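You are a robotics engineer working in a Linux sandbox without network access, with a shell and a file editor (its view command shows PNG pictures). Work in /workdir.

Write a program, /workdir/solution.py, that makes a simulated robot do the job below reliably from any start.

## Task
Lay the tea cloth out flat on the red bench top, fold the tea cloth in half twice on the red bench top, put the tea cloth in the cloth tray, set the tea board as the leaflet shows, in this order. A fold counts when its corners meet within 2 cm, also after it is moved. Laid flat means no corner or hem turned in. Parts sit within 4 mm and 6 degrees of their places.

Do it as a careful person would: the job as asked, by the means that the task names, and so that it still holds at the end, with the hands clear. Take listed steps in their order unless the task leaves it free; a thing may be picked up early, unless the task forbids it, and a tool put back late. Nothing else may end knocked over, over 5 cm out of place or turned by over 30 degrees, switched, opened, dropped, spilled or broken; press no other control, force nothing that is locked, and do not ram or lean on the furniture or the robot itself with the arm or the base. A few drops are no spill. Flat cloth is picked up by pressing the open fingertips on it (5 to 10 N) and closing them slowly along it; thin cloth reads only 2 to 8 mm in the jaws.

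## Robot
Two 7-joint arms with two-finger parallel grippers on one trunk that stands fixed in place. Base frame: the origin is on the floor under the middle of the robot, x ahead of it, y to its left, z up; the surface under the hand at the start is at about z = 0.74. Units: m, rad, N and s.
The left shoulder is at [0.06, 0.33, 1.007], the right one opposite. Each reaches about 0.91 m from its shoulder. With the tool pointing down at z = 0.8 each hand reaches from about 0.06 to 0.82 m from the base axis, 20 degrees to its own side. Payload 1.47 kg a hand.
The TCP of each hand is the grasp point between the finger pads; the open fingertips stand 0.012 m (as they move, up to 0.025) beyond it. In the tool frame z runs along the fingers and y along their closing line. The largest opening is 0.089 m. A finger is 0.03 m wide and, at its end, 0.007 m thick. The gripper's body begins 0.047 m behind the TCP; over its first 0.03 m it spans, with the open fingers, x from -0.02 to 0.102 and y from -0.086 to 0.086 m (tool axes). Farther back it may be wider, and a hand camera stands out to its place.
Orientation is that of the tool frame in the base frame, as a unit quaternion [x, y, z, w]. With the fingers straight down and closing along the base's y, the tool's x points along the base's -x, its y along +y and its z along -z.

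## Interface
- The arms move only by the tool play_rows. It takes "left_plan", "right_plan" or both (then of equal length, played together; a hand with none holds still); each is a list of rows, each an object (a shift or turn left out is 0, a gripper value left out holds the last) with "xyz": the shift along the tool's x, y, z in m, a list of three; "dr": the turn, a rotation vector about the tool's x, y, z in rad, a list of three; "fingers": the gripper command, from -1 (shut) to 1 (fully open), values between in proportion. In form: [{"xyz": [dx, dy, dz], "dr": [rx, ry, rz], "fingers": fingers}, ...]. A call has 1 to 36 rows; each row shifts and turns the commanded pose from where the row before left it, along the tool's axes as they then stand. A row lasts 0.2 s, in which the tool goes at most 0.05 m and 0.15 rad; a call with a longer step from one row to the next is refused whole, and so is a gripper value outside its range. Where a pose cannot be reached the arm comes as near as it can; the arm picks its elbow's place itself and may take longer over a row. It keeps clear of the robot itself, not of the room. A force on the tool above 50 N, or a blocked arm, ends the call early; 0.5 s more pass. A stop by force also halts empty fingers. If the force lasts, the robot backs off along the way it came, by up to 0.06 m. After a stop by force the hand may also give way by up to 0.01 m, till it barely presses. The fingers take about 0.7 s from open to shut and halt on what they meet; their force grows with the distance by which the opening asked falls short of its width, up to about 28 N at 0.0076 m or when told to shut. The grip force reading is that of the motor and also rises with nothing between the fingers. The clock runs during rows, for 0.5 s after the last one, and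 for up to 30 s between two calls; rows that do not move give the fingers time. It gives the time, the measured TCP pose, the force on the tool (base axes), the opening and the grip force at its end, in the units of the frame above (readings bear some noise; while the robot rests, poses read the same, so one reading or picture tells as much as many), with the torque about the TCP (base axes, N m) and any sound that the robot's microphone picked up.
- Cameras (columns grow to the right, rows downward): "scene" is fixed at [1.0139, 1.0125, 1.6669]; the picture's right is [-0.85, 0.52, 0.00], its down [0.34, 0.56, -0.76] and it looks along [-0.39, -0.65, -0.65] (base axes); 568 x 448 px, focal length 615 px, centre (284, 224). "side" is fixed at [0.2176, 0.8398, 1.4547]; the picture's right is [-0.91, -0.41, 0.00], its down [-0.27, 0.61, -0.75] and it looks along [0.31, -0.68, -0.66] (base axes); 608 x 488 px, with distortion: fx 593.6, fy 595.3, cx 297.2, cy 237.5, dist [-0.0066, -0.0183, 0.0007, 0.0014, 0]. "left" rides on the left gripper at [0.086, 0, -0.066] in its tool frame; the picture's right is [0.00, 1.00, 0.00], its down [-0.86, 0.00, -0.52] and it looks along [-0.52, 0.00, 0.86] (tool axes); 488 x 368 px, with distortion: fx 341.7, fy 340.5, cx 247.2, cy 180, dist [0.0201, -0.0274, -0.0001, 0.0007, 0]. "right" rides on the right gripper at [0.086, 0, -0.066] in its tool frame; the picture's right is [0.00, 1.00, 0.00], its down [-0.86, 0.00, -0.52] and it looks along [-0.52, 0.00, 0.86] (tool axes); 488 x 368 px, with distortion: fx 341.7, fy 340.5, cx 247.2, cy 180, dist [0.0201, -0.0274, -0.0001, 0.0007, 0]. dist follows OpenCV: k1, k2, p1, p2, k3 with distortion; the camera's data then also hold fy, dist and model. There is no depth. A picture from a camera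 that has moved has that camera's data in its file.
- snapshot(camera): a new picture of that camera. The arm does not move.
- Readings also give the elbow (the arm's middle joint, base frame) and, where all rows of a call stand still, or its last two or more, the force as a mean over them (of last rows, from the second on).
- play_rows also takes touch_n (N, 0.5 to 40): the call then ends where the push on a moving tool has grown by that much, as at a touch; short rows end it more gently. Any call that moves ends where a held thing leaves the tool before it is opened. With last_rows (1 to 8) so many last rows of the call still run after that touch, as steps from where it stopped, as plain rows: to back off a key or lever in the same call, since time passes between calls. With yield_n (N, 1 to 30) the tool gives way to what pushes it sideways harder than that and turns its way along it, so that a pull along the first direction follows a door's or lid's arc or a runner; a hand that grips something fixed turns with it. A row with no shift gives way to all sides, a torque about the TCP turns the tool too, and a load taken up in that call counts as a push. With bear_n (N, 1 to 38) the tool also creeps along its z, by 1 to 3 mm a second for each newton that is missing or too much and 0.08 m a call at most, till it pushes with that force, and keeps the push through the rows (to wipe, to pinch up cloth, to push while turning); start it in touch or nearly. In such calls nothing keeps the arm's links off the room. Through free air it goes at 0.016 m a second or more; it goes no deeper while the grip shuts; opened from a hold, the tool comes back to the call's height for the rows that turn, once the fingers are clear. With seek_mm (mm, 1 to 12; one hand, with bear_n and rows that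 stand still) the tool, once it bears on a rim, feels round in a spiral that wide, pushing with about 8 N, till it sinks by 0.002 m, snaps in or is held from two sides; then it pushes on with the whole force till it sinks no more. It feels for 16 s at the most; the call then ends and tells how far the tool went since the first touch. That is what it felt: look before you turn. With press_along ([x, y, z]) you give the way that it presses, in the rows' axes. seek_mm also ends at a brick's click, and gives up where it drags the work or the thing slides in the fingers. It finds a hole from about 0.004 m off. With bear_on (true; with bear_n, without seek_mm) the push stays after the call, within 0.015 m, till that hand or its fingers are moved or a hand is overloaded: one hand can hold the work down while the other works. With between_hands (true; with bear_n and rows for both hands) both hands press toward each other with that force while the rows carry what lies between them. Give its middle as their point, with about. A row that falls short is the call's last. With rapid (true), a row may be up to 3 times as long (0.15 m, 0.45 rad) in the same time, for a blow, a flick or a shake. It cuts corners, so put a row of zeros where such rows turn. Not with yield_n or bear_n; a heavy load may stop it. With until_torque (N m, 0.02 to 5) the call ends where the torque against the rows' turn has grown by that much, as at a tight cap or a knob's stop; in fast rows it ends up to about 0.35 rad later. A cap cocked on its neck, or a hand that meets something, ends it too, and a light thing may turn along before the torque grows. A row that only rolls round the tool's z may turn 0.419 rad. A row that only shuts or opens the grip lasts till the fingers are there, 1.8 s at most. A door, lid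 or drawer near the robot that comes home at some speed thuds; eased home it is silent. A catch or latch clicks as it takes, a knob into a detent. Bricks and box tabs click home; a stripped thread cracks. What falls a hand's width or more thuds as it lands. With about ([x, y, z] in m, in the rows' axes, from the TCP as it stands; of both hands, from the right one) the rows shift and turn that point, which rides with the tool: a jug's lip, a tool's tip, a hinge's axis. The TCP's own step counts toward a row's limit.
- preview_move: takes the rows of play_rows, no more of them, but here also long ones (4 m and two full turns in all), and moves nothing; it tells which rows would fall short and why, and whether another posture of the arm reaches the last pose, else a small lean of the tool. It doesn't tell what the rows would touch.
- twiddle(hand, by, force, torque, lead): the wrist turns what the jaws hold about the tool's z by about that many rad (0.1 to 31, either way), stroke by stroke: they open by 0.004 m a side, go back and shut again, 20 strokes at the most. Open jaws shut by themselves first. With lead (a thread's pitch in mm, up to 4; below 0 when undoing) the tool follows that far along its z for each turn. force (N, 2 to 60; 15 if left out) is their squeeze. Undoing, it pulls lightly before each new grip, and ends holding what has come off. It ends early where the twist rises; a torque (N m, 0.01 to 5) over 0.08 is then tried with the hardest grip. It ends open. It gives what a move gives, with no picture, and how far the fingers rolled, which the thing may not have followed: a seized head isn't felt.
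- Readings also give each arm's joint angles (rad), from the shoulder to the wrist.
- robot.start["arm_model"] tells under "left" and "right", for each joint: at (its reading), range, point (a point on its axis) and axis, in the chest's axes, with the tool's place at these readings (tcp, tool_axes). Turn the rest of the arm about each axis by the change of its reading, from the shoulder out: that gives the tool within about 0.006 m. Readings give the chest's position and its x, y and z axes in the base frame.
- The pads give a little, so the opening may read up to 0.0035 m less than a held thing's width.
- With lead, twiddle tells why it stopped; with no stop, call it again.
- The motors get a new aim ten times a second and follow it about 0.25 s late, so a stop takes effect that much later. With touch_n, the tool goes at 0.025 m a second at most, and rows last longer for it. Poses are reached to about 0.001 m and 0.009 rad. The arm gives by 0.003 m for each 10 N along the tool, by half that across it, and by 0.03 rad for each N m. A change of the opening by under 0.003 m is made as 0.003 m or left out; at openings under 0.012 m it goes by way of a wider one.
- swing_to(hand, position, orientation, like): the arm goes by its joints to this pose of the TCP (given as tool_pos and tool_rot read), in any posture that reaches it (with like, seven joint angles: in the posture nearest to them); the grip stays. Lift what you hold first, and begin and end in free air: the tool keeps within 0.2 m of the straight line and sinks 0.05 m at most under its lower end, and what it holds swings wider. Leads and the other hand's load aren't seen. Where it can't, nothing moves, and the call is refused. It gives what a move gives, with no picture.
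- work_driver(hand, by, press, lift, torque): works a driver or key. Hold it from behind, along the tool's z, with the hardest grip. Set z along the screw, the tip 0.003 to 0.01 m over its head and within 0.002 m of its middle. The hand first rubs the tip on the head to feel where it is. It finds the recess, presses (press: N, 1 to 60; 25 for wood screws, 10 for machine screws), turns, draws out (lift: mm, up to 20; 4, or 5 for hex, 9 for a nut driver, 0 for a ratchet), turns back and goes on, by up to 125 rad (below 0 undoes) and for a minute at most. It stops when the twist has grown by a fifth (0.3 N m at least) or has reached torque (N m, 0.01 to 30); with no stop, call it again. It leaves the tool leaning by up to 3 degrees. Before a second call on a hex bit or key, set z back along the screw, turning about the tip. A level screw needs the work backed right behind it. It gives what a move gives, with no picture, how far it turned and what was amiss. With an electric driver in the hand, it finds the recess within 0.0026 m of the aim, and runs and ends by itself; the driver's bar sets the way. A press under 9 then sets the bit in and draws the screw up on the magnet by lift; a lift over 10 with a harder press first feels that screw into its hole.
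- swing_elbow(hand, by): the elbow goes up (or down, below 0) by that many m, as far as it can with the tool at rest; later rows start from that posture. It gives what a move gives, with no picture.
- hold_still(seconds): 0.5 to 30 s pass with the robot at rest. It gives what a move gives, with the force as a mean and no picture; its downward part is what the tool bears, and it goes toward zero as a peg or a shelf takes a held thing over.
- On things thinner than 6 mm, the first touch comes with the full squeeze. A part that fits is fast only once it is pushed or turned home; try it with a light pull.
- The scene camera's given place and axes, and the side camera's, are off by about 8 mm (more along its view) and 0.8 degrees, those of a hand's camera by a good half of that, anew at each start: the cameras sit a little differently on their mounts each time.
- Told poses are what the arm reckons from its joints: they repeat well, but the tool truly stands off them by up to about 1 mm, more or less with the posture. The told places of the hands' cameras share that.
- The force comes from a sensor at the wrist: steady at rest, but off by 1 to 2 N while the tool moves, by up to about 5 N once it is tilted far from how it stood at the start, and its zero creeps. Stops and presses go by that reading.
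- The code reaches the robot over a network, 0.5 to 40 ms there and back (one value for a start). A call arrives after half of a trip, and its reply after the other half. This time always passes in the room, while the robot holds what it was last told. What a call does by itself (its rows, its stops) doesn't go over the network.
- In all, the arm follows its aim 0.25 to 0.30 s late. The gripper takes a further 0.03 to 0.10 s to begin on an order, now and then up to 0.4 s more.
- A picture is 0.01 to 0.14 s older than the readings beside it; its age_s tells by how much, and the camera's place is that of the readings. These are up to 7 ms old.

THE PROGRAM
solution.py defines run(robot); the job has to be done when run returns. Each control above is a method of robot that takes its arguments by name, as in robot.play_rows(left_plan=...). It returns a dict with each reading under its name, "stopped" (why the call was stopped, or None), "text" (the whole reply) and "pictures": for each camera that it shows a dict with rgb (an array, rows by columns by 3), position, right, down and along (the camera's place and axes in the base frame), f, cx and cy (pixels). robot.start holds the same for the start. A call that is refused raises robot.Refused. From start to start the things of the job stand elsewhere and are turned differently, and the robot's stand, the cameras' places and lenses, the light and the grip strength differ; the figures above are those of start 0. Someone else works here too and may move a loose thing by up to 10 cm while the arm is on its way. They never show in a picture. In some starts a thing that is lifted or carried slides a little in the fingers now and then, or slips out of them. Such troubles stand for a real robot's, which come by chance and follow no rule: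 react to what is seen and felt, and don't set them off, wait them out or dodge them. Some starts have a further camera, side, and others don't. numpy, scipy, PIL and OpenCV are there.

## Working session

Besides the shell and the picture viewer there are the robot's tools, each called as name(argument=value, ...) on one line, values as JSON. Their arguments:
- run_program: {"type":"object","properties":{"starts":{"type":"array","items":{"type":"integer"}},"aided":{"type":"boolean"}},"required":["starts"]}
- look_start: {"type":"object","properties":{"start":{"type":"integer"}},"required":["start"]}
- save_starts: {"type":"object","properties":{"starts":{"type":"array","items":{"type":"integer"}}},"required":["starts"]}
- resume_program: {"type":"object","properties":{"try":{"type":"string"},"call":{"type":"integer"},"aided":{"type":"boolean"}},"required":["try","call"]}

Start 0 reads:
time: 0.0
left_tool_pos: [0.4679, 0.2583, 1.0118]
left_tool_rot: [0.0, 1.0, 0.0, 0.001]
left_ft_force: [0.0, 0.0, 0.0]
left_torque: [0.0, 0.0, 0.0]
left_width: 0.0888
left_grasp_force: 0.0
left_joint angles: [1.494, -0.56, -1.086, 2.11, -0.503, 1.346, -2.539]
left_elbow: [0.0959, 0.4681, 1.2682]
right_tool_pos: [0.4262, -0.1808, 1.0562]
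right_tool_rot: [0.0, 1.0, -0.001, 0.001]
right_ft_force: [0.0, 0.0, 0.0]
right_torque: [0.0, 0.0, 0.0]
right_width: 0.0888
right_grasp_force: 0.1
right_joint angles: [1.45, -0.482, -0.852, 2.063, -0.363, 1.421, -2.426]
right_elbow: [0.0871, -0.4389, 1.2829]
chest position: [0.0, 0.0, 1.007]
chest axes: [[1.0, 0.0, 0.0], [0.0, 1.0, 0.0], [0.0, 0.0, 1.0]]
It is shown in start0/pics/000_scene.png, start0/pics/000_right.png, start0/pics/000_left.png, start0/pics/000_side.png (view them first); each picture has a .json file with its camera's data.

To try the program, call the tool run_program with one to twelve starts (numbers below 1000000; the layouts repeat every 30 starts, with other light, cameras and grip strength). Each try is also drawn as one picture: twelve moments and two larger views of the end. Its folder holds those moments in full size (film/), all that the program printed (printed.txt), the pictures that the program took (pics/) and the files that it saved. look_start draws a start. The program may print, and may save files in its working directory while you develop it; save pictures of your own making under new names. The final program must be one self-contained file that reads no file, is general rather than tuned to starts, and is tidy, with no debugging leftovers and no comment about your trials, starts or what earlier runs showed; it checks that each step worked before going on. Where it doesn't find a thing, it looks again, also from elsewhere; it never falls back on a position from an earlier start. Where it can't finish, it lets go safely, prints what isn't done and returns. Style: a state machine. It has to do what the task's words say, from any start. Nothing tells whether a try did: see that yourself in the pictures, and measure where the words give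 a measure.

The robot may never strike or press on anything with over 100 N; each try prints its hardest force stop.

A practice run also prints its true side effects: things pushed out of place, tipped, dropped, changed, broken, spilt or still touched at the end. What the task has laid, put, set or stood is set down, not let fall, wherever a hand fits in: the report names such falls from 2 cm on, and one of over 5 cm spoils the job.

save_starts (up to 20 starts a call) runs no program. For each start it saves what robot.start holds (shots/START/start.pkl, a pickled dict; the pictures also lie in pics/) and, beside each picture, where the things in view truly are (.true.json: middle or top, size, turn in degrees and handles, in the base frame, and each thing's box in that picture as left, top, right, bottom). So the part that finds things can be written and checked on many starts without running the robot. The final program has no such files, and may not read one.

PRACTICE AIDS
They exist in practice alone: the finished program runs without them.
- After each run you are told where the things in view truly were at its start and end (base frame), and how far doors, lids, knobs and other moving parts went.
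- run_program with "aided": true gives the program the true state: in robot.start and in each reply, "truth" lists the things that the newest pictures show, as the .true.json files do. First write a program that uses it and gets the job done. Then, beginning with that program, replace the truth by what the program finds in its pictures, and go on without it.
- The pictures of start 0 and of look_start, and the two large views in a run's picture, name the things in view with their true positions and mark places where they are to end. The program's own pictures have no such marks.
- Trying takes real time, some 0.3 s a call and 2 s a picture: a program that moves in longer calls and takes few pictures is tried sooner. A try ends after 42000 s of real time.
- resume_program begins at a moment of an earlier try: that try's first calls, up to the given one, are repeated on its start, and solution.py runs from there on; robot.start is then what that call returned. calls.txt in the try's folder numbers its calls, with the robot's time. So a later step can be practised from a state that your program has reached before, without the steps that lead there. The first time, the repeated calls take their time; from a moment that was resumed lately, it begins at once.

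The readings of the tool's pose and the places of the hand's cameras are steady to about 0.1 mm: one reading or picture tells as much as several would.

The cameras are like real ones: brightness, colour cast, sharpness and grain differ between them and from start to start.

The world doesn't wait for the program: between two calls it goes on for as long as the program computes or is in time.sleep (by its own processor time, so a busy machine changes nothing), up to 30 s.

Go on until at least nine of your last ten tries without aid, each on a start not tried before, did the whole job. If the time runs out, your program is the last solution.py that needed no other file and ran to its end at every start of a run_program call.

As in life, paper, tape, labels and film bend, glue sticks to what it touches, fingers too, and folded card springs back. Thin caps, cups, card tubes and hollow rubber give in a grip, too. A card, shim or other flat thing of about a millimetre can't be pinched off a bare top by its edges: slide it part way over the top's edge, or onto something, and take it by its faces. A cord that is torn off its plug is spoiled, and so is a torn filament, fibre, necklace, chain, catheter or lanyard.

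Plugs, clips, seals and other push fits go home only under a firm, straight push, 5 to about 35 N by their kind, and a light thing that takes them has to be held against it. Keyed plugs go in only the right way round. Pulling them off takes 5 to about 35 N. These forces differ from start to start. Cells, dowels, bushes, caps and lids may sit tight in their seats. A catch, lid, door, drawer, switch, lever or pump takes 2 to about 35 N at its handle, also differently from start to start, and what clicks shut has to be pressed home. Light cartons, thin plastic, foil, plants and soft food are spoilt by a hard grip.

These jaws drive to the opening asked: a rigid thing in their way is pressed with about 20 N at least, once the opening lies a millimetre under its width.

```bash
cd /workdir; ls -laR . | head -60; cat start0/pics/*.json; nproc; free -g; python3 -V; python3 -c "import cv2, scipy, numpy; print(cv2.__version__, scipy.__version__, numpy.__version__)"; pip list 2>/dev/null
```

```text
.:
total 16
drwxr-xr-x  4 agent agent 4096 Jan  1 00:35 .
drwxr-xr-x 22 root  root  4096 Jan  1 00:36 ..
drwxr-xr-x  2 agent agent 4096 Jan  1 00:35 pics
drwxr-xr-x  3 agent agent 4096 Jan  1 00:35 start0

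./pics:
total 8
drwxr-xr-x 2 agent agent 4096 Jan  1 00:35 .
drwxr-xr-x 4 agent agent 4096 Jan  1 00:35 ..

./start0:
total 12
drwxr-xr-x 3 agent agent 4096 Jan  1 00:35 .
drwxr-xr-x 4 agent agent 4096 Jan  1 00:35 ..
drwxr-xr-x 2 agent agent 4096 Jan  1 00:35 pics

./start0/pics:
total 1220
drwxr-xr-x 2 agent agent   4096 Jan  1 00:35 .
drwxr-xr-x 3 agent agent   4096 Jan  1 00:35 ..
-rw-r--r-- 1 agent agent    274 Jan  1  1970 000_left.json
-rw-r--r-- 1 agent agent 198827 Jan  1  1970 000_left.png
-rw-r--r-- 1 agent agent    275 Jan  1  1970 000_right.json
-rw-r--r-- 1 agent agent 251428 Jan  1  1970 000_right.png
-rw-r--r-- 1 agent agent    197 Jan  1  1970 000_scene.json
-rw-r--r-- 1 agent agent 377616 Jan  1  1970 000_scene.png
-rw-r--r-- 1 agent agent    276 Jan  1  1970 000_side.json
-rw-r--r-- 1 agent agent 386901 Jan  1  1970 000_side.png
{"position": [0.3808, 0.2579, 1.0781], "right": [-0.0005, 1.0, 0.0006], "down": [0.8552, 0.0001, 0.5184], "along": [0.5184, 0.0008, -0.8552], "f": 341.7, "cx": 247.2, "cy": 180.0, "fy": 340.5, "dist": [0.0201, -0.0274, -0.0001, 0.0007, 0], "model": "radial", "age_s": 0.039}{"position": [0.3398, -0.1808, 1.1225], "right": [0.0001, 1.0, -0.001], "down": [0.8553, 0.0004, 0.5181], "along": [0.5182, -0.0009, -0.8553], "f": 341.7, "cx": 247.2, "cy": 180.0, "fy": 340.5, "dist": [0.0201, -0.0274, -0.0001, 0.0007, 0], "model": "radial", "age_s": 0.024}{"position": [1.0139, 1.0125, 1.6669], "right": [-0.853, 0.5219, 0.0], "down": [0.3412, 0.5577, -0.7567], "along": [-0.3949, -0.6455, -0.6538], "f": 615.4, "cx": 284.0, "cy": 224.0, "age_s": 0.115}{"position": [0.2176, 0.8398, 1.4547], "right": [-0.9112, -0.412, 0.0], "down": [-0.2738, 0.6056, -0.7472], "along": [0.3078, -0.6808, -0.6646], "f": 593.6, "cx": 297.2, "cy": 237.5, "fy": 595.3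, "dist": [-0.0066, -0.0183, 0.0007, 0.0014, 0], "model": "radial", "age_s": 0.12}2
               total        used        free      shared  buff/cache   available
Mem:               3           0           3           0           0           3
Swap:              0           0           0
Python 3.13.15
4.12.0 1.16.1 2.3.5
```

View /workdir/start0/pics/000_scene.png

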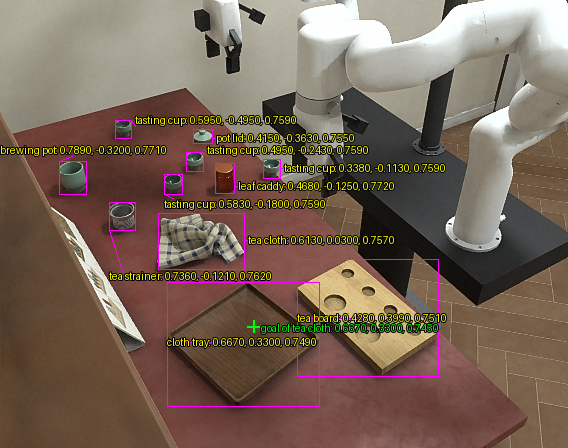

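View /workdir/start0/pics/000_side.png

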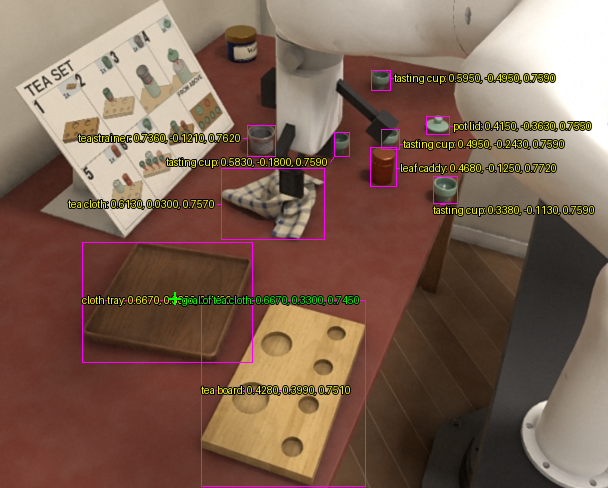

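View /workdir/start0/pics/000_left.png

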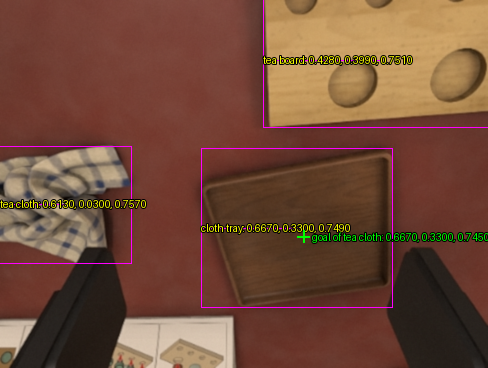

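View /workdir/start0/pics/000_right.png

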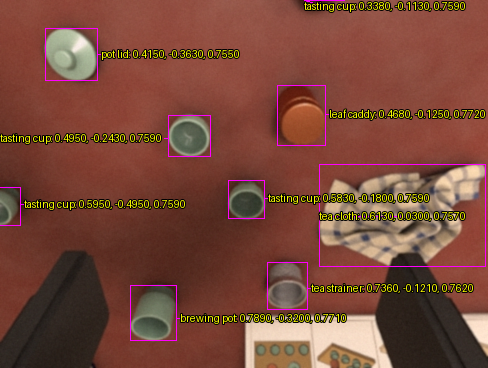

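save_starts(starts=[0,1,2,3,4,5,6,7,8,9,10,11,12,13,14,15,16,17,18,19])

```text
shots/0: start.pkl, pics/000_scene.true.json, pics/000_right.true.json, pics/000_left.true.json, pics/000_side.true.json
shots/1: start.pkl, pics/000_scene.true.json, pics/000_right.true.json, pics/000_left.true.json, pics/000_side.true.json
shots/2: start.pkl, pics/000_scene.true.json, pics/000_right.true.json, pics/000_left.true.json, pics/000_side.true.json
shots/3: start.pkl, pics/000_scene.true.json, pics/000_right.true.json, pics/000_left.true.json, pics/000_side.true.json
shots/4: start.pkl, pics/000_scene.true.json, pics/000_right.true.json, pics/000_left.true.json, pics/000_side.true.json
shots/5: start.pkl, pics/000_scene.true.json, pics/000_right.true.json, pics/000_left.true.json, pics/000_side.true.json
shots/6: start.pkl, pics/000_scene.true.json, pics/000_right.true.json, pics/000_left.true.json, pics/000_side.true.json
shots/7: start.pkl, pics/000_scene.true.json, pics/000_right.true.json, pics/000_left.true.json, pics/000_side.true.json
shots/8: start.pkl, pics/000_scene.true.json, pics/000_right.true.json, pics/000_left.true.json, pics/000_side.true.json
shots/9: start.pkl, pics/000_scene.true.json, pics/000_right.true.json, pics/000_left.true.json, pics/000_side.true.json
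shots/10: start.pkl, pics/000_scene.true.json, pics/000_right.true.json, pics/000_left.true.json, pics/000_side.true.json
shots/11: start.pkl, pics/000_scene.true.json, pics/000_right.true.json, pics/000_left.true.json, pics/000_side.true.json
shots/12: start.pkl, pics/000_scene.true.json, pics/000_right.true.json, pics/000_left.true.json, pics/000_side.true.json
shots/13: start.pkl, pics/000_scene.true.json, pics/000_right.true.json, pics/000_left.true.json, pics/000_side.true.json
shots/14: start.pkl, pics/000_scene.true.json, pics/000_right.true.json, pics/000_left.true.json, pics/000_side.true.json
shots/15: start.pkl, pics/000_scene.true.json, pics/000_right.true.json, pics/000_left.true.json, pics/000_side.true.json
shots/16: start.pkl, pics/000_scene.true.json, pics/000_right.true.json, pics/000_left.true.json, pics/000_side.true.json
shots/17: start.pkl, pics/000_scene.true.json, pics/000_right.true.json, pics/000_left.true.json, pics/000_side.true.json
shots/18: start.pkl, pics/000_scene.true.json, pics/000_right.true.json, pics/000_left.true.json, pics/000_side.true.json
shots/19: start.pkl, pics/000_scene.true.json, pics/000_right.true.json, pics/000_left.true.json, pics/000_side.true.json
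```

```bash
cd /workdir; ls shots/0 shots/0/pics; cat shots/0/pics/000_scene.true.json; echo; python3 -c "
import pickle
d=pickle.load(open('shots/0/start.pkl','rb'))
for k,v in d.items():
    if k=='pictures':
        for c,p in v.items(): print(c,{a:(b.shape if a=='rgb' else b) for a,b in p.items()})
    else: print(k,repr(v))
"
```

```text
shots/0:
pics
start.pkl

shots/0/pics:
000_left.json
000_left.png
000_left.true.json
000_right.json
000_right.png
000_right.true.json
000_scene.json
000_scene.png
000_scene.true.json
000_side.json
000_side.png
000_side.true.json
{"time_s": 0.0, "things": [{"name": "tea cloth", "centre": [0.613, 0.03, 0.757], "corners": [[0.554, 0.118, 0.747], [0.568, -0.066, 0.741], [0.651, -0.078, 0.753], [0.728, 0.066, 0.755]], "top_z": 0.795, "own_corners": [[0.593, 0.125, 0.745], [0.565, 0.027, 0.741], [0.568, -0.066, 0.741], [0.719, 0.053, 0.741]], "lies_open": 0.29, "box": [158, 213, 244, 269]}, {"name": "red bench top", "top": [0.725, 0.03, 0.74], "size": [1.39, 0.79], "yaw": -90.0}, {"name": "tray", "top": [0.667, 0.33, 0.745], "size": [0.2, 0.2], "yaw": -78.0}, {"name": "tea board", "centre": [0.428, 0.399, 0.751], "size": [0.252, 0.148, 0.022], "yaw": -85.0, "tilt": 0, "foot_top_z": [0.74, 0.762], "box": [297, 259, 438, 376]}, {"name": "brewing pot", "centre": [0.789, -0.32, 0.771], "size": [0.058, 0.057, 0.062], "yaw": -50.0, "tilt": 0, "foot_top_z": [0.74, 0.802], "box": [59, 161, 86, 194]}, {"name": "leaf caddy", "centre": [0.468, -0.125, 0.772], "size": [0.044, 0.044, 0.064], "yaw": -96.0, "tilt": 0, "foot_top_z": [0.74, 0.804], "box": [215, 163, 234, 193]}, {"name": "tasting cup", "centre": [0.495, -0.243, 0.759], "size": [0.044, 0.042, 0.038], "yaw": -28.0, "tilt": 0, "foot_top_z": [0.74, 0.778], "box": [186, 152, 203, 171]}, {"name":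 "tasting cup", "centre": [0.338, -0.113, 0.759], "size": [0.044, 0.042, 0.038], "yaw": 161.0, "tilt": 0, "foot_top_z": [0.74, 0.778], "box": [263, 159, 280, 178]}, {"name": "tasting cup", "centre": [0.583, -0.18, 0.759], "size": [0.044, 0.042, 0.038], "yaw": -25.0, "tilt": 0, "foot_top_z": [0.74, 0.778], "box": [164, 174, 182, 194]}, {"name": "tasting cup", "centre": [0.595, -0.495, 0.759], "size": [0.044, 0.042, 0.038], "yaw": -45.0, "tilt": 0, "foot_top_z": [0.74, 0.778], "box": [115, 120, 131, 138]}, {"name": "tea strainer", "centre": [0.736, -0.121, 0.762], "size": [0.058, 0.057, 0.045], "yaw": 23.0, "tilt": 0, "foot_top_z": [0.74, 0.785], "box": [109, 202, 135, 230]}, {"name": "pot lid", "centre": [0.415, -0.363, 0.755], "size": [0.051, 0.051, 0.03], "yaw": -73.0, "tilt": 0, "foot_top_z": [0.74, 0.77], "box": [193, 129, 212, 143]}, {"name": "cloth tray", "centre": [0.667, 0.33, 0.749], "size": [0.21, 0.21, 0.018], "yaw": -78.0, "tilt": 0, "foot_top_z": [0.74, 0.758], "box": [167, 282, 319, 406]}]}
stopped None
text 'time: 0.0\nleft_tool_pos: [0.4679, 0.2583, 1.0118]\nleft_tool_rot: [0.0, 1.0, 0.0, 0.001]\nleft_ft_force: [0.0, 0.0, 0.0]\nleft_torque: [0.0, 0.0, 0.0]\nleft_width: 0.0888\nleft_grasp_force: 0.0\nleft_joint angles: [1.494, -0.56, -1.086, 2.11, -0.503, 1.346, -2.539]\nleft_elbow: [0.0959, 0.4681, 1.2682]\nright_tool_pos: [0.4262, -0.1808, 1.0562]\nright_tool_rot: [0.0, 1.0, -0.001, 0.001]\nright_ft_force: [0.0, 0.0, 0.0]\nright_torque: [0.0, 0.0, 0.0]\nright_width: 0.0888\nright_grasp_force: 0.1\nright_joint angles: [1.45, -0.482, -0.852, 2.063, -0.363, 1.421, -2.426]\nright_elbow: [0.0871, -0.4389, 1.2829]\nchest position: [0.0, 0.0, 1.007]\nchest axes: [[1.0, 0.0, 0.0], [0.0, 1.0, 0.0], [0.0, 0.0, 1.0]]'
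time 0.0
left_tool_pos [0.4679, 0.2583, 1.0118]
left_tool_rot [0.0, 1.0, 0.0, 0.001]
left_ft_force [0.0, 0.0, 0.0]
left_torque [0.0, 0.0, 0.0]
left_width 0.0888
left_grasp_force 0.0
left_joint angles [1.494, -0.56, -1.086, 2.11, -0.503, 1.346, -2.539]
left_elbow [0.0959, 0.4681, 1.2682]
right_tool_pos [0.4262, -0.1808, 1.0562]
right_tool_rot [0.0, 1.0, -0.001, 0.001]
right_ft_force [0.0, 0.0, 0.0]
right_torque [0.0, 0.0, 0.0]
right_width 0.0888
right_grasp_force 0.1
right_joint angles [1.45, -0.482, -0.852, 2.063, -0.363, 1.421, -2.426]
right_elbow [0.0871, -0.4389, 1.2829]
chest position [0.0, 0.0, 1.007]
chest axes [[1.0, 0.0, 0.0], [0.0, 1.0, 0.0], [0.0, 0.0, 1.0]]
scene {'position': array([1.0139, 1.0125, 1.6669]), 'right': array([-0.853 ,  0.5219,  0.    ]), 'down': array([ 0.3412,  0.5577, -0.7567]), 'along': array([-0.3949, -0.6455, -0.6538]), 'f': 615.4, 'cx': 284.0, 'cy': 224.0, 'age_s': 0.115, 'rgb': (448, 568, 3)}
right {'position': array([ 0.3398, -0.1808,  1.1225]), 'right': array([ 1.e-04,  1.e+00, -1.e-03]), 'down': array([8.553e-01, 4.000e-04, 5.181e-01]), 'along': array([ 0.5182, -0.0009, -0.8553]), 'f': 341.7, 'cx': 247.2, 'cy': 180.0, 'fy': 340.5, 'dist': array([ 0.0201, -0.0274, -0.0001,  0.0007,  0.    ]), 'model': 'radial', 'age_s': 0.024, 'rgb': (368, 488, 3)}
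left {'position': array([0.3808, 0.2579, 1.0781]), 'right': array([-5.e-04,  1.e+00,  6.e-04]), 'down': array([8.552e-01, 1.000e-04, 5.184e-01]), 'along': array([ 5.184e-01,  8.000e-04, -8.552e-01]), 'f': 341.7, 'cx': 247.2, 'cy': 180.0, 'fy': 340.5, 'dist': array([ 0.0201, -0.0274, -0.0001,  0.0007,  0.    ]), 'model': 'radial', 'age_s': 0.039, 'rgb': (368, 488, 3)}
side {'position': array([0.2176, 0.8398, 1.4547]), 'right': array([-0.9112, -0.412 ,  0.    ]), 'down': array([-0.2738,  0.6056, -0.7472]), 'along': array([ 0.3078, -0.6808, -0.6646]), 'f': 593.6, 'cx': 297.2, 'cy': 237.5, 'fy': 595.3, 'dist': array([-0.0066, -0.0183,  0.0007,  0.0014,  0.    ]), 'model': 'radial', 'age_s': 0.12, 'rgb': (488, 608, 3)}
arm_model {'left': {'at': [1.494, -0.55973, -1.08507, 2.1094, -0.50353, 1.34582, -2.53893], 'range': [[-3.05433, 3.05433], [-2.02458, 2.05949], [-3.05433, 3.05433], [-0.05236, 3.15905], [-3.05433, 3.05433], [-1.65806, 3.10669], [-3.05433, 3.05433]], 'point': [[0.06, 0.33, 0.0], [0.06, 0.33, 0.0], [0.0481, 0.4851, 0.2483], [0.096, 0.4679, 0.2613], [0.4048, 0.3011, 0.2516], [0.4048, 0.3011, 0.2516], [0.4676, 0.2581, 0.1546]], 'axis': [[0.0, 0.0, -1.0], [0.9971, 0.0767, 0.0], [0.0407, -0.5293, -0.8474], [0.4081, 0.783, -0.4695], [-0.8038, 0.5519, 0.2219], [0.5663, 0.8242, 0.0012], [-0.0017, -0.0003, 1.0]], 'slides': [False, False, False, False, False, False, False], 'tcp': [0.4679, 0.2582, 0.0049], 'tool_axes': [[-1.0, -0.0007, -0.0017], [-0.0007, 1.0, 0.0003], [0.0017, 0.0003, -1.0]]}, 'right': {'at': [1.45054, -0.48171, -0.85207, 2.0635, -0.36233, 1.41983, -2.42601], 'range': [[-3.05433, 3.05433], [-2.02458, 2.05949], [-3.05433, 3.05433], [-0.05236, 3.15905], [-3.05433, 3.05433], [-1.65806, 3.10669], [-3.05433, 3.05433]], 'point': [[0.06, -0.33, 0.0], [0.06, -0.33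, 0.0], [0.0437, -0.4648, 0.2596], [0.0866, -0.4391, 0.2757], [0.3684, -0.2306, 0.2959], [0.3684, -0.2306, 0.2959], [0.4259, -0.1808, 0.1989]], 'axis': [[0.0, 0.0, 1.0], [-0.9928, 0.12, 0.0], [-0.0556, -0.46, 0.8862], [-0.5736, 0.7412, 0.3488], [0.7464, 0.6483, -0.1504], [-0.656, 0.7548, -0.0018], [0.0012, -0.0013, -1.0]], 'slides': [False, False, False, False, False, False, False], 'tcp': [0.4261, -0.181, 0.0491], 'tool_axes': [[-1.0, 0.0001, -0.0012], [0.0001, 1.0, -0.0013], [0.0012, -0.0013, -1.0]]}}
```

save_starts(starts=[20,21,22,23,24,25,26,27,28,29])

```text
shots/20: start.pkl, pics/000_scene.true.json, pics/000_right.true.json, pics/000_left.true.json, pics/000_side.true.json
shots/21: start.pkl, pics/000_scene.true.json, pics/000_right.true.json, pics/000_left.true.json, pics/000_side.true.json
shots/22: start.pkl, pics/000_scene.true.json, pics/000_right.true.json, pics/000_left.true.json, pics/000_side.true.json
shots/23: start.pkl, pics/000_scene.true.json, pics/000_right.true.json, pics/000_left.true.json, pics/000_side.true.json
shots/24: start.pkl, pics/000_scene.true.json, pics/000_right.true.json, pics/000_left.true.json, pics/000_side.true.json
shots/25: start.pkl, pics/000_scene.true.json, pics/000_right.true.json, pics/000_left.true.json, pics/000_side.true.json
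shots/26: start.pkl, pics/000_scene.true.json, pics/000_right.true.json, pics/000_left.true.json, pics/000_side.true.json
shots/27: start.pkl, pics/000_scene.true.json, pics/000_right.true.json, pics/000_left.true.json, pics/000_side.true.json
shots/28: start.pkl, pics/000_scene.true.json, pics/000_right.true.json, pics/000_left.true.json, pics/000_side.true.json
shots/29: start.pkl, pics/000_scene.true.json, pics/000_right.true.json, pics/000_left.true.json, pics/000_side.true.json
```

```bash
cd /workdir; mkdir -p dev view; cat > dev/mont.py <<'E'
import sys, cv2, numpy as np
def mont(files, out, cols=3, scale=1.0, labels=None):
    ims=[]
    for i,f in enumerate(files):
        im=cv2.imread(f) if isinstance(f,str) else f
        if im is None: im=np.zeros((100,100,3),np.uint8)
        im=cv2.resize(im,None,fx=scale,fy=scale,interpolation=cv2.INTER_AREA if scale<1 else cv2.INTER_CUBIC)
        lab=labels[i] if labels else (f[-28:] if isinstance(f,str) else str(i))
        cv2.putText(im,lab,(4,14),0,0.45,(0,255,255),1)
        ims.append(im)
    h=max(i.shape[0] for i in ims); w=max(i.shape[1] for i in ims)
    rows=(len(ims)+cols-1)//cols
    M=np.zeros((rows*h,cols*w,3),np.uint8)
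    for k,im in enumerate(ims):
        r,c=divmod(k,cols); M[r*h:r*h+im.shape[0],c*w:c*w+im.shape[1]]=im
    cv2.imwrite(out,M)
if __name__=='__main__':
    mont(sys.argv[4:],sys.argv[1],int(sys.argv[2]),float(sys.argv[3]))
E
python3 dev/mont.py view/a.png 3 1 $(for i in 1 2 3 4 5 6 7 8 9; do echo shots/$i/pics/000_scene.png; done)
python3 - <<'E'
import json,pickle,glob
for s in range(30):
    d=pickle.load(open(f'/workdir/shots/{s}/start.pkl','rb'))
    T={}
    for f in glob.glob(f'/workdir/shots/{s}/pics/*.true.json'):
        for t in json.load(open(f))['things']:
            T[(t['name'],tuple(t.get('centre',t.get('top'))))]=t
    print(s,list(d['pictures']),d['left_tool_pos'],d['right_tool_pos'])
    for (n,c),t in sorted(T.items()):
        if n in('tray',): continue
        if s<6 or n in ('tea cloth','red bench top','tea board','cloth tray'):print('    ',n,c,t.get('size'),t.get('yaw'),t.get('lies_open',''),t.get('top_z',''))
E
```

```text
0 ['scene', 'right', 'left', 'side'] [0.4679, 0.2583, 1.0118] [0.4262, -0.1808, 1.0562]
     brewing pot (0.789, -0.32, 0.771) [0.058, 0.057, 0.062] -50.0  
     cloth tray (0.667, 0.33, 0.749) [0.21, 0.21, 0.018] -78.0  
     leaf caddy (0.468, -0.125, 0.772) [0.044, 0.044, 0.064] -96.0  
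     pot lid (0.415, -0.363, 0.755) [0.051, 0.051, 0.03] -73.0  
     red bench top (0.725, 0.03, 0.74) [1.39, 0.79] -90.0  
     tasting cup (0.338, -0.113, 0.759) [0.044, 0.042, 0.038] 161.0  
     tasting cup (0.495, -0.243, 0.759) [0.044, 0.042, 0.038] -28.0  
     tasting cup (0.583, -0.18, 0.759) [0.044, 0.042, 0.038] -25.0  
     tasting cup (0.595, -0.495, 0.759) [0.044, 0.042, 0.038] -45.0  
     tea board (0.428, 0.399, 0.751) [0.252, 0.148, 0.022] -85.0  
     tea cloth (0.613, 0.03, 0.757) None None 0.29 0.795
     tea strainer (0.736, -0.121, 0.762) [0.058, 0.057, 0.045] 23.0  
1 ['scene', 'right', 'left', 'side'] [0.4089, 0.4509, 1.0932] [0.5111, 0.0236, 0.9901]
     brewing pot (0.352, 0.044, 0.771) [0.058, 0.057, 0.062] -131.0  
     cloth tray (0.628, 0.624, 0.749) [0.21, 0.21, 0.018] -96.0  
     leaf caddy (0.545, 0.119, 0.772) [0.044, 0.044, 0.064] 142.0  
     pot lid (0.382, 0.156, 0.755) [0.051, 0.051, 0.03] -10.0  
     red bench top (0.675, 0.28, 0.74) [1.39, 0.79] -90.0  
     tasting cup (0.385, 0.386, 0.759) [0.044, 0.042, 0.038] 25.0  
     tasting cup (0.429, -0.111, 0.759) [0.044, 0.042, 0.038] -3.0  
     tasting cup (0.518, -0.26, 0.759) [0.044, 0.042, 0.038] 180.0  
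     tasting cup (0.628, -0.046, 0.759) [0.044, 0.042, 0.038] -149.0  
     tea board (0.4, 0.598, 0.751) [0.252, 0.148, 0.022] -91.0  
     tea cloth (0.559, 0.227, 0.76) None None 0.24 0.808
     tea strainer (0.575, 0.03, 0.762) [0.058, 0.057, 0.045] 90.0  
2 ['scene', 'right', 'left', 'side'] [0.3776, 0.537, 1.058] [0.3907, 0.032, 1.089]
     brewing pot (0.317, 0.136, 0.771) [0.058, 0.057, 0.062] -165.0  
     cloth tray (0.554, 0.641, 0.749) [0.21, 0.21, 0.018] -116.0  
     leaf caddy (0.346, -0.098, 0.772) [0.044, 0.044, 0.064] -159.0  
     pot lid (0.278, 0.4, 0.755) [0.051, 0.051, 0.03] -163.0  
     red bench top (0.575, 0.28, 0.74) [1.39, 0.79] -90.0  
     tasting cup (0.232, 0.026, 0.759) [0.044, 0.042, 0.038] -165.0  
     tasting cup (0.251, -0.13, 0.759) [0.044, 0.042, 0.038] 33.0  
     tasting cup (0.302, 0.021, 0.759) [0.044, 0.042, 0.038] -10.0  
     tasting cup (0.417, 0.095, 0.759) [0.044, 0.042, 0.038] 100.0  
     tea board (0.299, 0.61, 0.751) [0.252, 0.148, 0.022] -94.0  
     tea cloth (0.424, 0.334, 0.759) None None 0.22 0.794
     tea strainer (0.578, -0.057, 0.762) [0.058, 0.057, 0.045] 58.0  
3 ['scene', 'right', 'left', 'side'] [0.3524, 0.4691, 1.0184] [0.4625, 0.02, 1.0242]
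     brewing pot (0.487, 0.114, 0.771) [0.058, 0.057, 0.062] -87.0  
     leaf caddy (0.696, -0.099, 0.772) [0.044, 0.044, 0.064] -10.0  
     leaflet (0.752, 0.214, 0.873) [0.42, 0.193, 0.265] -91.0  
     pot lid (0.392, 0.145, 0.755) [0.051, 0.051, 0.03] -109.0  
     red bench top (0.675, 0.28, 0.74) [1.39, 0.79] -90.0  
     tasting cup (0.35, -0.161, 0.759) [0.044, 0.042, 0.038] -19.0  
     tasting cup (0.388, -0.045, 0.759) [0.044, 0.042, 0.038] 15.0  
     tasting cup (0.513, -0.114, 0.759) [0.044, 0.042, 0.038] -148.0  
     tasting cup (0.557, -0.007, 0.759) [0.044, 0.042, 0.038] 154.0  
     tea board (0.407, 0.604, 0.751) [0.252, 0.148, 0.022] -90.0  
     tea cloth (0.581, 0.277, 0.766) None None 0.21 0.813
     tea strainer (0.603, -0.194, 0.762) [0.058, 0.057, 0.045] 83.0  
4 ['scene', 'right', 'left', 'side'] [0.386, 0.0635, 1.0924] [0.4471, -0.3017, 0.9989]
     brewing pot (0.441, -0.252, 0.771) [0.058, 0.057, 0.062] -2.0  
     leaf caddy (0.265, -0.307, 0.772) [0.044, 0.044, 0.064] -83.0  
     pot lid (0.578, -0.532, 0.755) [0.051, 0.051, 0.03] 126.0  
     red bench top (0.625, -0.07, 0.74) [1.39, 0.79] -90.0  
     tasting cup (0.276, -0.528, 0.759) [0.044, 0.042, 0.038] 102.0  
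     tasting cup (0.465, -0.417, 0.759) [0.044, 0.042, 0.038] -126.0  
     tasting cup (0.608, -0.369, 0.759) [0.044, 0.042, 0.038] 133.0  
     tasting cup (0.648, -0.234, 0.759) [0.044, 0.042, 0.038] 61.0  
     tea board (0.334, 0.207, 0.751) [0.252, 0.148, 0.022] 79.0  
     tea cloth (0.512, -0.081, 0.756) None None 0.27 0.795
     tea strainer (0.348, -0.268, 0.762) [0.058, 0.057, 0.045] -31.0  
5 ['scene', 'right', 'left', 'side'] [0.3858, 0.518, 1.0935] [0.4627, 0.0156, 1.0909]
     brewing pot (0.52, 0.038, 0.771) [0.058, 0.057, 0.062] -34.0  
     cloth tray (0.64, 0.519, 0.749) [0.21, 0.21, 0.018] -81.0  
     leaf caddy (0.507, -0.207, 0.772) [0.044, 0.044, 0.064] -29.0  
     pot lid (0.642, 0.194, 0.755) [0.051, 0.051, 0.03] -4.0  
     red bench top (0.675, 0.28, 0.74) [1.39, 0.79] -90.0  
     tasting cup (0.378, 0.143, 0.759) [0.044, 0.042, 0.038] 106.0  
     tasting cup (0.392, -0.092, 0.759) [0.044, 0.042, 0.038] -167.0  
     tasting cup (0.519, -0.049, 0.759) [0.044, 0.042, 0.038] -100.0  
     tasting cup (0.688, 0.05, 0.759) [0.044, 0.042, 0.038] -54.0  
     tea board (0.405, 0.591, 0.751) [0.252, 0.148, 0.022] -94.0  
     tea cloth (0.573, 0.291, 0.756) None None 0.3 0.796
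     tea strainer (0.646, -0.054, 0.762) [0.058, 0.057, 0.045] -55.0  
6 ['scene', 'right', 'left', 'side'] [0.4101, 0.4837, 1.0935] [0.3906, 0.0282, 1.0818]
     red bench top (0.775, 0.23, 0.74) [1.39, 0.79] -90.0  
     tea board (0.491, 0.565, 0.751) [0.252, 0.148, 0.022] -93.0  
     tea cloth (0.676, 0.258, 0.758) None None 0.26 0.802
7 ['scene', 'right', 'left', 'side'] [0.3789, 0.4365, 1.0937] [0.3903, 0.0368, 1.0925]
     red bench top (0.725, 0.38, 0.74) [1.39, 0.79] -90.0  
     tea board (0.45, 0.727, 0.751) [0.252, 0.148, 0.022] -90.0  
     tea cloth (0.622, 0.405, 0.758) None None 0.22 0.799
8 ['scene', 'right', 'left', 'side'] [0.4264, 0.179, 1.0149] [0.4389, -0.1461, 1.02]
     cloth tray (0.669, 0.295, 0.749) [0.21, 0.21, 0.018] -107.0  
     red bench top (0.625, 0.03, 0.74) [1.39, 0.79] -90.0  
     tea board (0.349, 0.399, 0.751) [0.252, 0.148, 0.022] -97.0  
     tea cloth (0.501, 0.036, 0.759) None None 0.21 0.801
9 ['scene', 'right', 'left', 'side'] [0.4459, 0.2291, 1.0393] [0.4439, -0.1308, 1.0316]
     cloth tray (0.672, 0.292, 0.749) [0.21, 0.21, 0.018] -91.0  
     red bench top (0.725, 0.03, 0.74) [1.39, 0.79] -90.0  
     tea board (0.442, 0.287, 0.751) [0.252, 0.148, 0.022] -98.0  
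     tea cloth (0.506, -0.036, 0.763) None None 0.2 0.804
10 ['scene', 'right', 'left', 'side'] [0.408, 0.219, 1.0508] [0.4574, -0.0702, 1.0247]
     red bench top (0.625, 0.13, 0.74) [1.39, 0.79] -90.0  
     tea board (0.349, 0.358, 0.751) [0.252, 0.148, 0.022] 84.0  
     tea cloth (0.414, 0.09, 0.759) None None 0.28 0.804
11 ['scene', 'right', 'left', 'side'] [0.402, 0.3911, 1.0701] [0.3891, 0.0437, 1.091]
     red bench top (0.725, 0.23, 0.74) [1.39, 0.79] -90.0  
     tea board (0.44, 0.548, 0.751) [0.252, 0.148, 0.022] -83.0  
     tea cloth (0.628, 0.248, 0.76) None None 0.23 0.799
12 ['scene', 'right', 'left', 'side'] [0.3542, 0.5368, 1.0937] [0.4922, 0.0193, 0.9963]
     red bench top (0.675, 0.28, 0.74) [1.39, 0.79] -90.0  
     tea board (0.384, 0.574, 0.751) [0.252, 0.148, 0.022] -97.0  
     tea cloth (0.553, 0.324, 0.758) None None 0.28 0.802
13 ['scene', 'right', 'left', 'side'] [0.4832, 0.4434, 1.0157] [0.4618, -0.0131, 1.073]
     cloth tray (0.665, 0.487, 0.749) [0.21, 0.21, 0.018] -110.0  
     red bench top (0.675, 0.18, 0.74) [1.39, 0.79] -90.0  
     tea board (0.383, 0.517, 0.751) [0.252, 0.148, 0.022] -97.0  
     tea cloth (0.564, 0.229, 0.761) None None 0.24 0.808
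14 ['scene', 'right', 'left', 'side'] [0.4046, 0.2243, 1.074] [0.3652, -0.1409, 1.0848]
     cloth tray (0.577, 0.357, 0.749) [0.21, 0.21, 0.018] -85.0  
     red bench top (0.675, 0.08, 0.74) [1.39, 0.79] -90.0  
     tea board (0.371, 0.356, 0.751) [0.252, 0.148, 0.022] -89.0  
     tea cloth (0.569, 0.057, 0.759) None None 0.22 0.798
15 ['scene', 'right', 'left', 'side'] [0.4309, 0.4484, 1.0938] [0.4621, 0.0116, 1.0787]
     cloth tray (0.516, 0.551, 0.749) [0.21, 0.21, 0.018] -94.0  
     red bench top (0.575, 0.23, 0.74) [1.39, 0.79] -90.0  
     tea board (0.288, 0.514, 0.751) [0.252, 0.148, 0.022] -85.0  
     tea cloth (0.482, 0.211, 0.76) None None 0.19 0.803
16 ['scene', 'right', 'left', 'side'] [0.4546, 0.4585, 1.0018] [0.4623, 0.037, 1.0296]
     cloth tray (0.758, 0.529, 0.749) [0.21, 0.21, 0.018] -96.0  
     red bench top (0.725, 0.23, 0.74) [1.39, 0.79] -90.0  
     tea board (0.423, 0.496, 0.751) [0.252, 0.148, 0.022] -90.0  
     tea cloth (0.597, 0.28, 0.762) None None 0.26 0.808
17 ['scene', 'right', 'left', 'side'] [0.5721, 0.2531, 0.9849] [0.4208, -0.1927, 1.0241]
     cloth tray (0.741, 0.363, 0.749) [0.21, 0.21, 0.018] -68.0  
     red bench top (0.725, 0.03, 0.74) [1.39, 0.79] -90.0  
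     tea board (0.452, 0.388, 0.751) [0.252, 0.148, 0.022] -84.0  
     tea cloth (0.639, -0.038, 0.757) None None 0.25 0.797
18 ['scene', 'right', 'left', 'side'] [0.4492, 0.1107, 1.0519] [0.5303, -0.2836, 1.0137]
     cloth tray (0.72, 0.224, 0.749) [0.21, 0.21, 0.018] -90.0  
     red bench top (0.775, -0.12, 0.74) [1.39, 0.79] -90.0  
     tea board (0.502, 0.312, 0.751) [0.252, 0.148, 0.022] -92.0  
     tea cloth (0.653, -0.095, 0.758) None None 0.24 0.803
19 ['scene', 'right', 'left', 'side'] [0.341, 0.5256, 1.0303] [0.3881, 0.0504, 1.088]
     red bench top (0.725, 0.33, 0.74) [1.39, 0.79] -90.0  
     tea board (0.434, 0.589, 0.751) [0.252, 0.148, 0.022] -85.0  
     tea cloth (0.513, 0.277, 0.772) None None 0.21 0.822
20 ['scene', 'right', 'left', 'side'] [0.3587, 0.2929, 1.0932] [0.4626, -0.0169, 1.026]
     red bench top (0.725, 0.23, 0.74) [1.39, 0.79] -90.0  
     tea board (0.444, 0.588, 0.751) [0.252, 0.148, 0.022] -83.0  
     tea cloth (0.641, 0.176, 0.757) None None 0.24 0.794
21 ['scene', 'right', 'left', 'side'] [0.4347, 0.4152, 1.0803] [0.4627, 0.0168, 0.9848]
     cloth tray (0.606, 0.529, 0.749) [0.21, 0.21, 0.018] -107.0  
     red bench top (0.625, 0.23, 0.74) [1.39, 0.79] -90.0  
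     tea board (0.359, 0.46, 0.751) [0.252, 0.148, 0.022] -88.0  
     tea cloth (0.551, 0.237, 0.757) None None 0.27 0.794
22 ['scene', 'right', 'left', 'side'] [0.4642, 0.3575, 1.042] [0.386, -0.0671, 1.0901]
     cloth tray (0.673, 0.527, 0.749) [0.21, 0.21, 0.018] -121.0  
     red bench top (0.675, 0.18, 0.74) [1.39, 0.79] -90.0  
     tea board (0.397, 0.424, 0.751) [0.252, 0.148, 0.022] -87.0  
     tea cloth (0.526, 0.188, 0.759) None None 0.24 0.806
23 ['scene', 'right', 'left', 'side'] [0.3686, 0.5334, 1.0825] [0.4624, 0.0258, 1.0107]
     red bench top (0.625, 0.33, 0.74) [1.39, 0.79] -90.0  
     tea board (0.349, 0.627, 0.751) [0.252, 0.148, 0.022] -93.0  
     tea cloth (0.511, 0.334, 0.759) None None 0.24 0.799
24 ['scene', 'right', 'left', 'side'] [0.4465, 0.2464, 1.0091] [0.4365, -0.1545, 1.0624]
     cloth tray (0.604, 0.427, 0.749) [0.21, 0.21, 0.018] -98.0  
     red bench top (0.675, 0.08, 0.74) [1.39, 0.79] -90.0  
     tea board (0.38, 0.402, 0.751) [0.252, 0.148, 0.022] -89.0  
     tea cloth (0.564, 0.074, 0.756) None None 0.25 0.796
25 ['scene', 'right', 'left', 'side'] [0.4139, 0.2071, 1.0718] [0.3767, -0.1068, 1.0906]
     cloth tray (0.681, 0.317, 0.749) [0.21, 0.21, 0.018] -104.0  
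     red bench top (0.675, 0.08, 0.74) [1.39, 0.79] -90.0  
     tea board (0.38, 0.41, 0.751) [0.252, 0.148, 0.022] -88.0  
     tea cloth (0.535, 0.108, 0.759) None None 0.23 0.799
26 ['scene', 'right', 'left', 'side'] [0.435, 0.1582, 1.0356] [0.4125, -0.2105, 1.0384]
     cloth tray (0.704, 0.314, 0.749) [0.21, 0.21, 0.018] -92.0  
     red bench top (0.675, -0.02, 0.74) [1.39, 0.79] -90.0  
     tea board (0.396, 0.25, 0.751) [0.252, 0.148, 0.022] -81.0  
     tea cloth (0.506, 0.021, 0.76) None None 0.19 0.797
27 ['scene', 'right', 'left', 'side'] [0.3665, 0.5251, 1.0932] [0.4542, 0.0889, 0.9993]
     cloth tray (0.606, 0.6, 0.749) [0.21, 0.21, 0.018] -94.0  
     red bench top (0.625, 0.28, 0.74) [1.39, 0.79] -90.0  
     tea board (0.342, 0.6, 0.751) [0.252, 0.148, 0.022] -86.0  
     tea cloth (0.516, 0.282, 0.759) None None 0.28 0.808
28 ['scene', 'right', 'left', 'side'] [0.4001, 0.2327, 1.0414] [0.508, -0.0797, 1.0465]
     red bench top (0.675, 0.08, 0.74) [1.39, 0.79] -90.0  
     tea board (0.369, 0.37, 0.751) [0.252, 0.148, 0.022] -89.0  
     tea cloth (0.562, 0.1, 0.757) None None 0.25 0.8
29 ['scene', 'right', 'left', 'side'] [0.3885, 0.0508, 1.0941] [0.4433, -0.463, 1.0681]
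     red bench top (0.675, -0.12, 0.74) [1.39, 0.79] -90.0  
     tea board (0.399, 0.239, 0.751) [0.252, 0.148, 0.022] -94.0  
     tea cloth (0.496, -0.135, 0.758) None None 0.25 0.796
```

View /workdir/view/a.png

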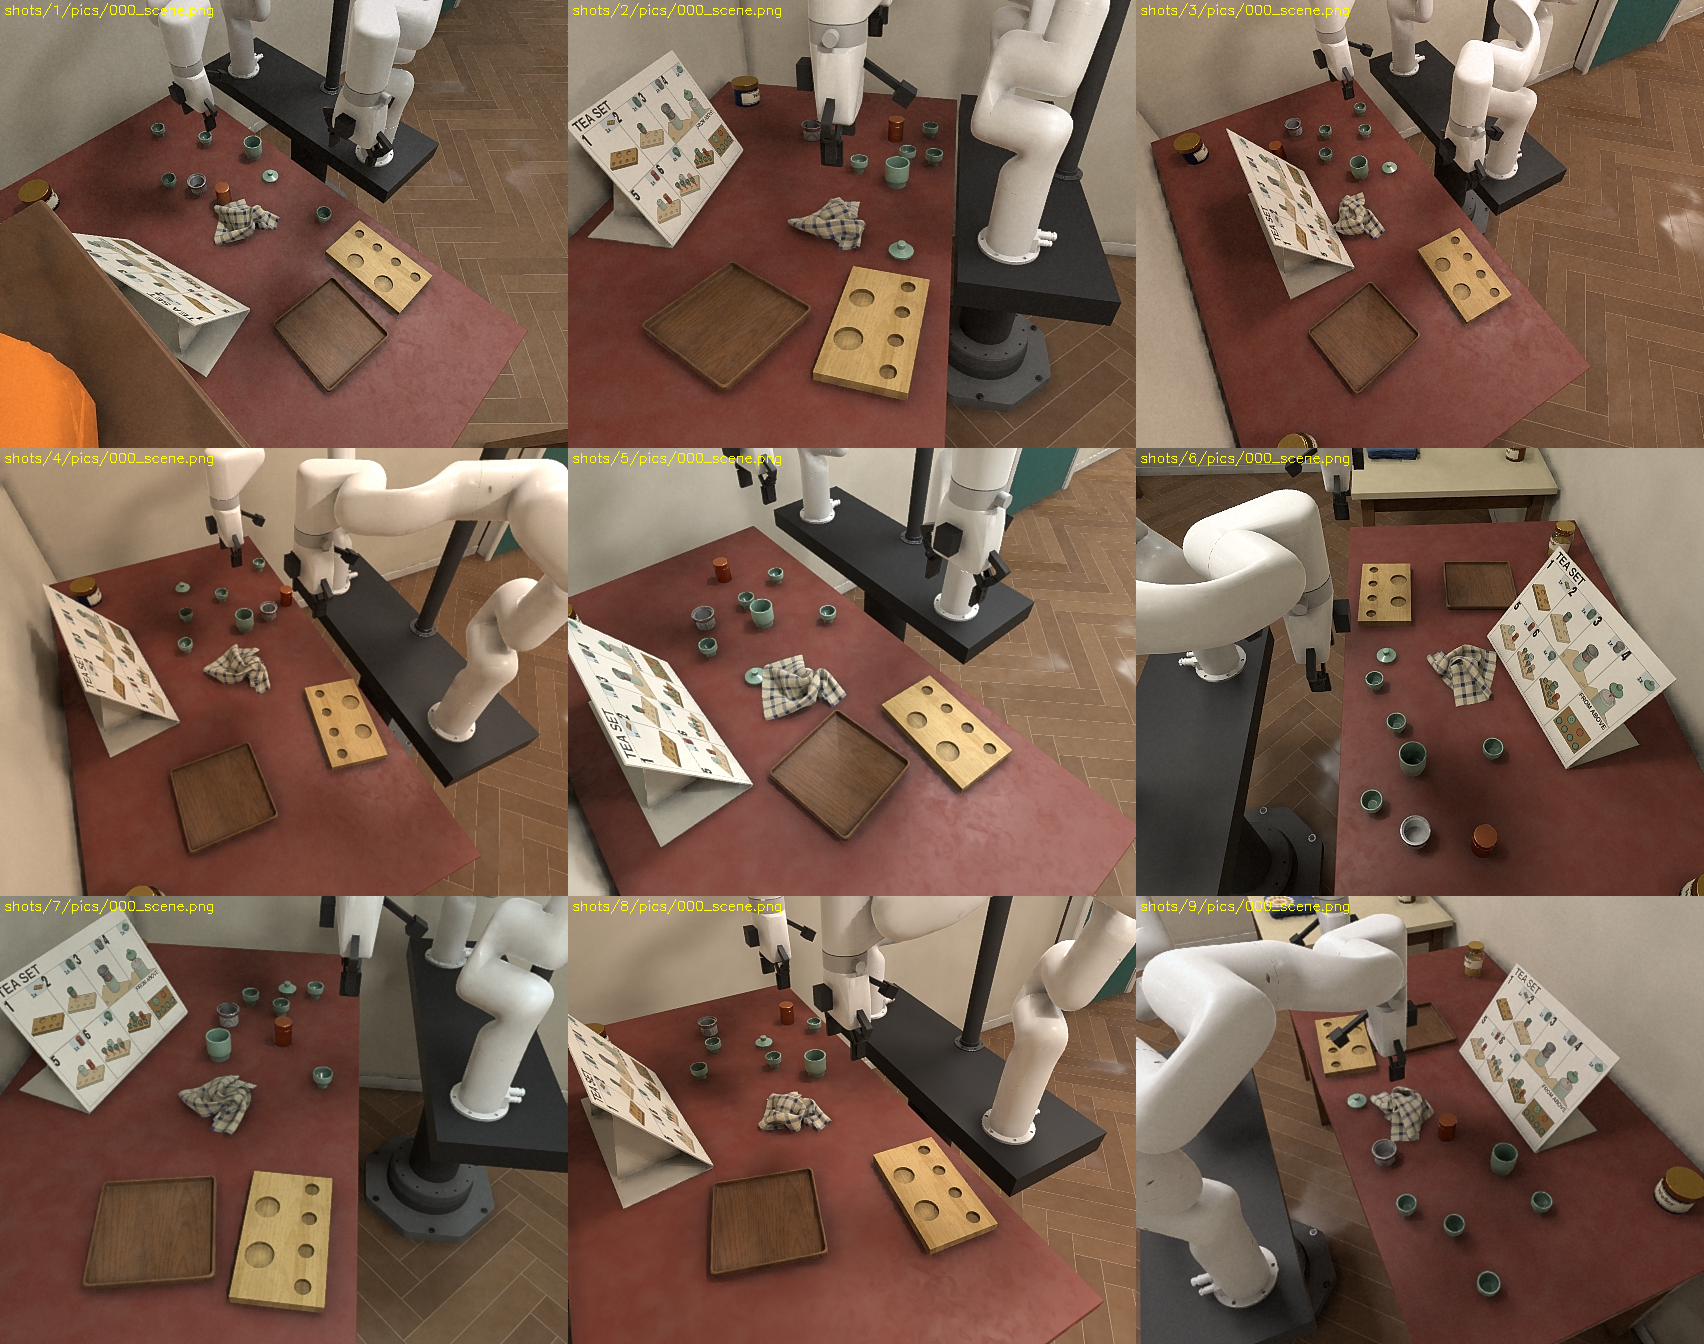

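```bash
cd /workdir; python3 dev/mont.py view/a.png 3 0.95 $(for i in 1 2 3 4 5 6 7 8 9; do echo shots/$i/pics/000_side.png; done)
python3 - <<'E'
import json,pickle,glob,cv2,numpy as np
# top-down orthophotos 
import sys; sys.path.insert(0,'dev')
from mont import mont
ims=[]
for s in range(30):
    T={}
    for f in glob.glob(f'/workdir/shots/{s}/pics/*.true.json'):
        for t in json.load(open(f))['things']:
            T[(t['name'],tuple(t.get('centre',t.get('top'))))]=t
    im=np.full((330,480,3),255,np.uint8)
    def P(x,y): return (int((1.0-y)*280),int((1.15-x)*280))
    for (n,c),t in T.items():
        if n=='tea cloth':
            cv2.polylines(im,[np.array([P(*p[:2]) for p in t['corners']])],True,(255,0,0),1)
            for p in t['own_corners']: cv2.circle(im,P(*p[:2]),2,(255,0,0),-1)
        elif 'size' in t and t['size'][0]>0.1:
            a=np.radians(t['yaw']);u=np.array([np.cos(a),np.sin(a)]);v=np.array([-u[1],u[0]])
            cv2.polylines(im,[np.array([P(*(np.array(c[:2])+i*u*t['size'][0]/2+j*v*t['size'][1]/2)) for i,j in((1,1),(1,-1),(-1,-1),(-1,1))])],True,(0,0,0),1)
        elif 'size' in t:
            col={'tasting cup':(0,160,0),'brewing pot':(160,160,0),'leaf caddy':(0,0,255),'pot lid':(0,200,200),'tea strainer':(128,128,128)}.get(n,(255,0,255))
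            cv2.circle(im,P(*c[:2]),int(t['size'][0]*140),col,-1)
    for y in(.33,-.33): cv2.circle(im,P(.06,y),6,(0,0,0),1)
    cv2.putText(im,str(s),(5,40),0,1,(0,0,0),2)
    ims.append(im)
    print(s,sorted(set(n for n,c in T)-{'tray','tea cloth','tea board','red bench top','tasting cup','brewing pot','leaf caddy','pot lid','tea strainer','cloth tray'}),[(t['centre'],t['size'],t['yaw']) for (n,c),t in T.items() if n=='leaflet'], sum(n=='tasting cup' for n,c in T))
mont(ims,'view/b.png',5,0.8)
E
```

```text
0 [] [] 4
1 [] [] 4
2 [] [] 4
3 ['leaflet'] [([0.752, 0.214, 0.873], [0.42, 0.193, 0.265], -91.0)] 4
4 [] [] 4
5 [] [] 4
6 [] [] 4
7 [] [] 4
8 ['leaflet'] [([0.841, -0.09, 0.873], [0.42, 0.193, 0.265], -84.0)] 4
9 [] [] 4
10 ['leaflet'] [([0.84, -0.029, 0.873], [0.42, 0.193, 0.265], -79.0)] 4
11 [] [] 4
12 ['leaflet'] [([0.818, 0.13, 0.873], [0.42, 0.193, 0.265], -74.0)] 4
13 ['leaflet'] [([0.825, -0.027, 0.873], [0.42, 0.193, 0.265], -103.0)] 4
14 [] [] 4
15 ['leaflet'] [([0.716, 0.172, 0.873], [0.42, 0.193, 0.265], -85.0)] 4
16 [] [] 4
17 ['leaflet'] [([0.889, -0.012, 0.873], [0.42, 0.193, 0.265], -81.0)] 4
18 [] [] 4
19 [] [] 4
20 [] [] 4
21 [] [] 4
22 [] [] 4
23 [] [] 4
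24 [] [] 4
25 [] [] 4
26 [] [] 4
27 ['leaflet'] [([0.774, 0.197, 0.873], [0.42, 0.193, 0.265], -98.0)] 4
28 ['leaflet'] [([0.86, -0.015, 0.873], [0.42, 0.193, 0.265], -102.0)] 4
29 [] [] 4
```

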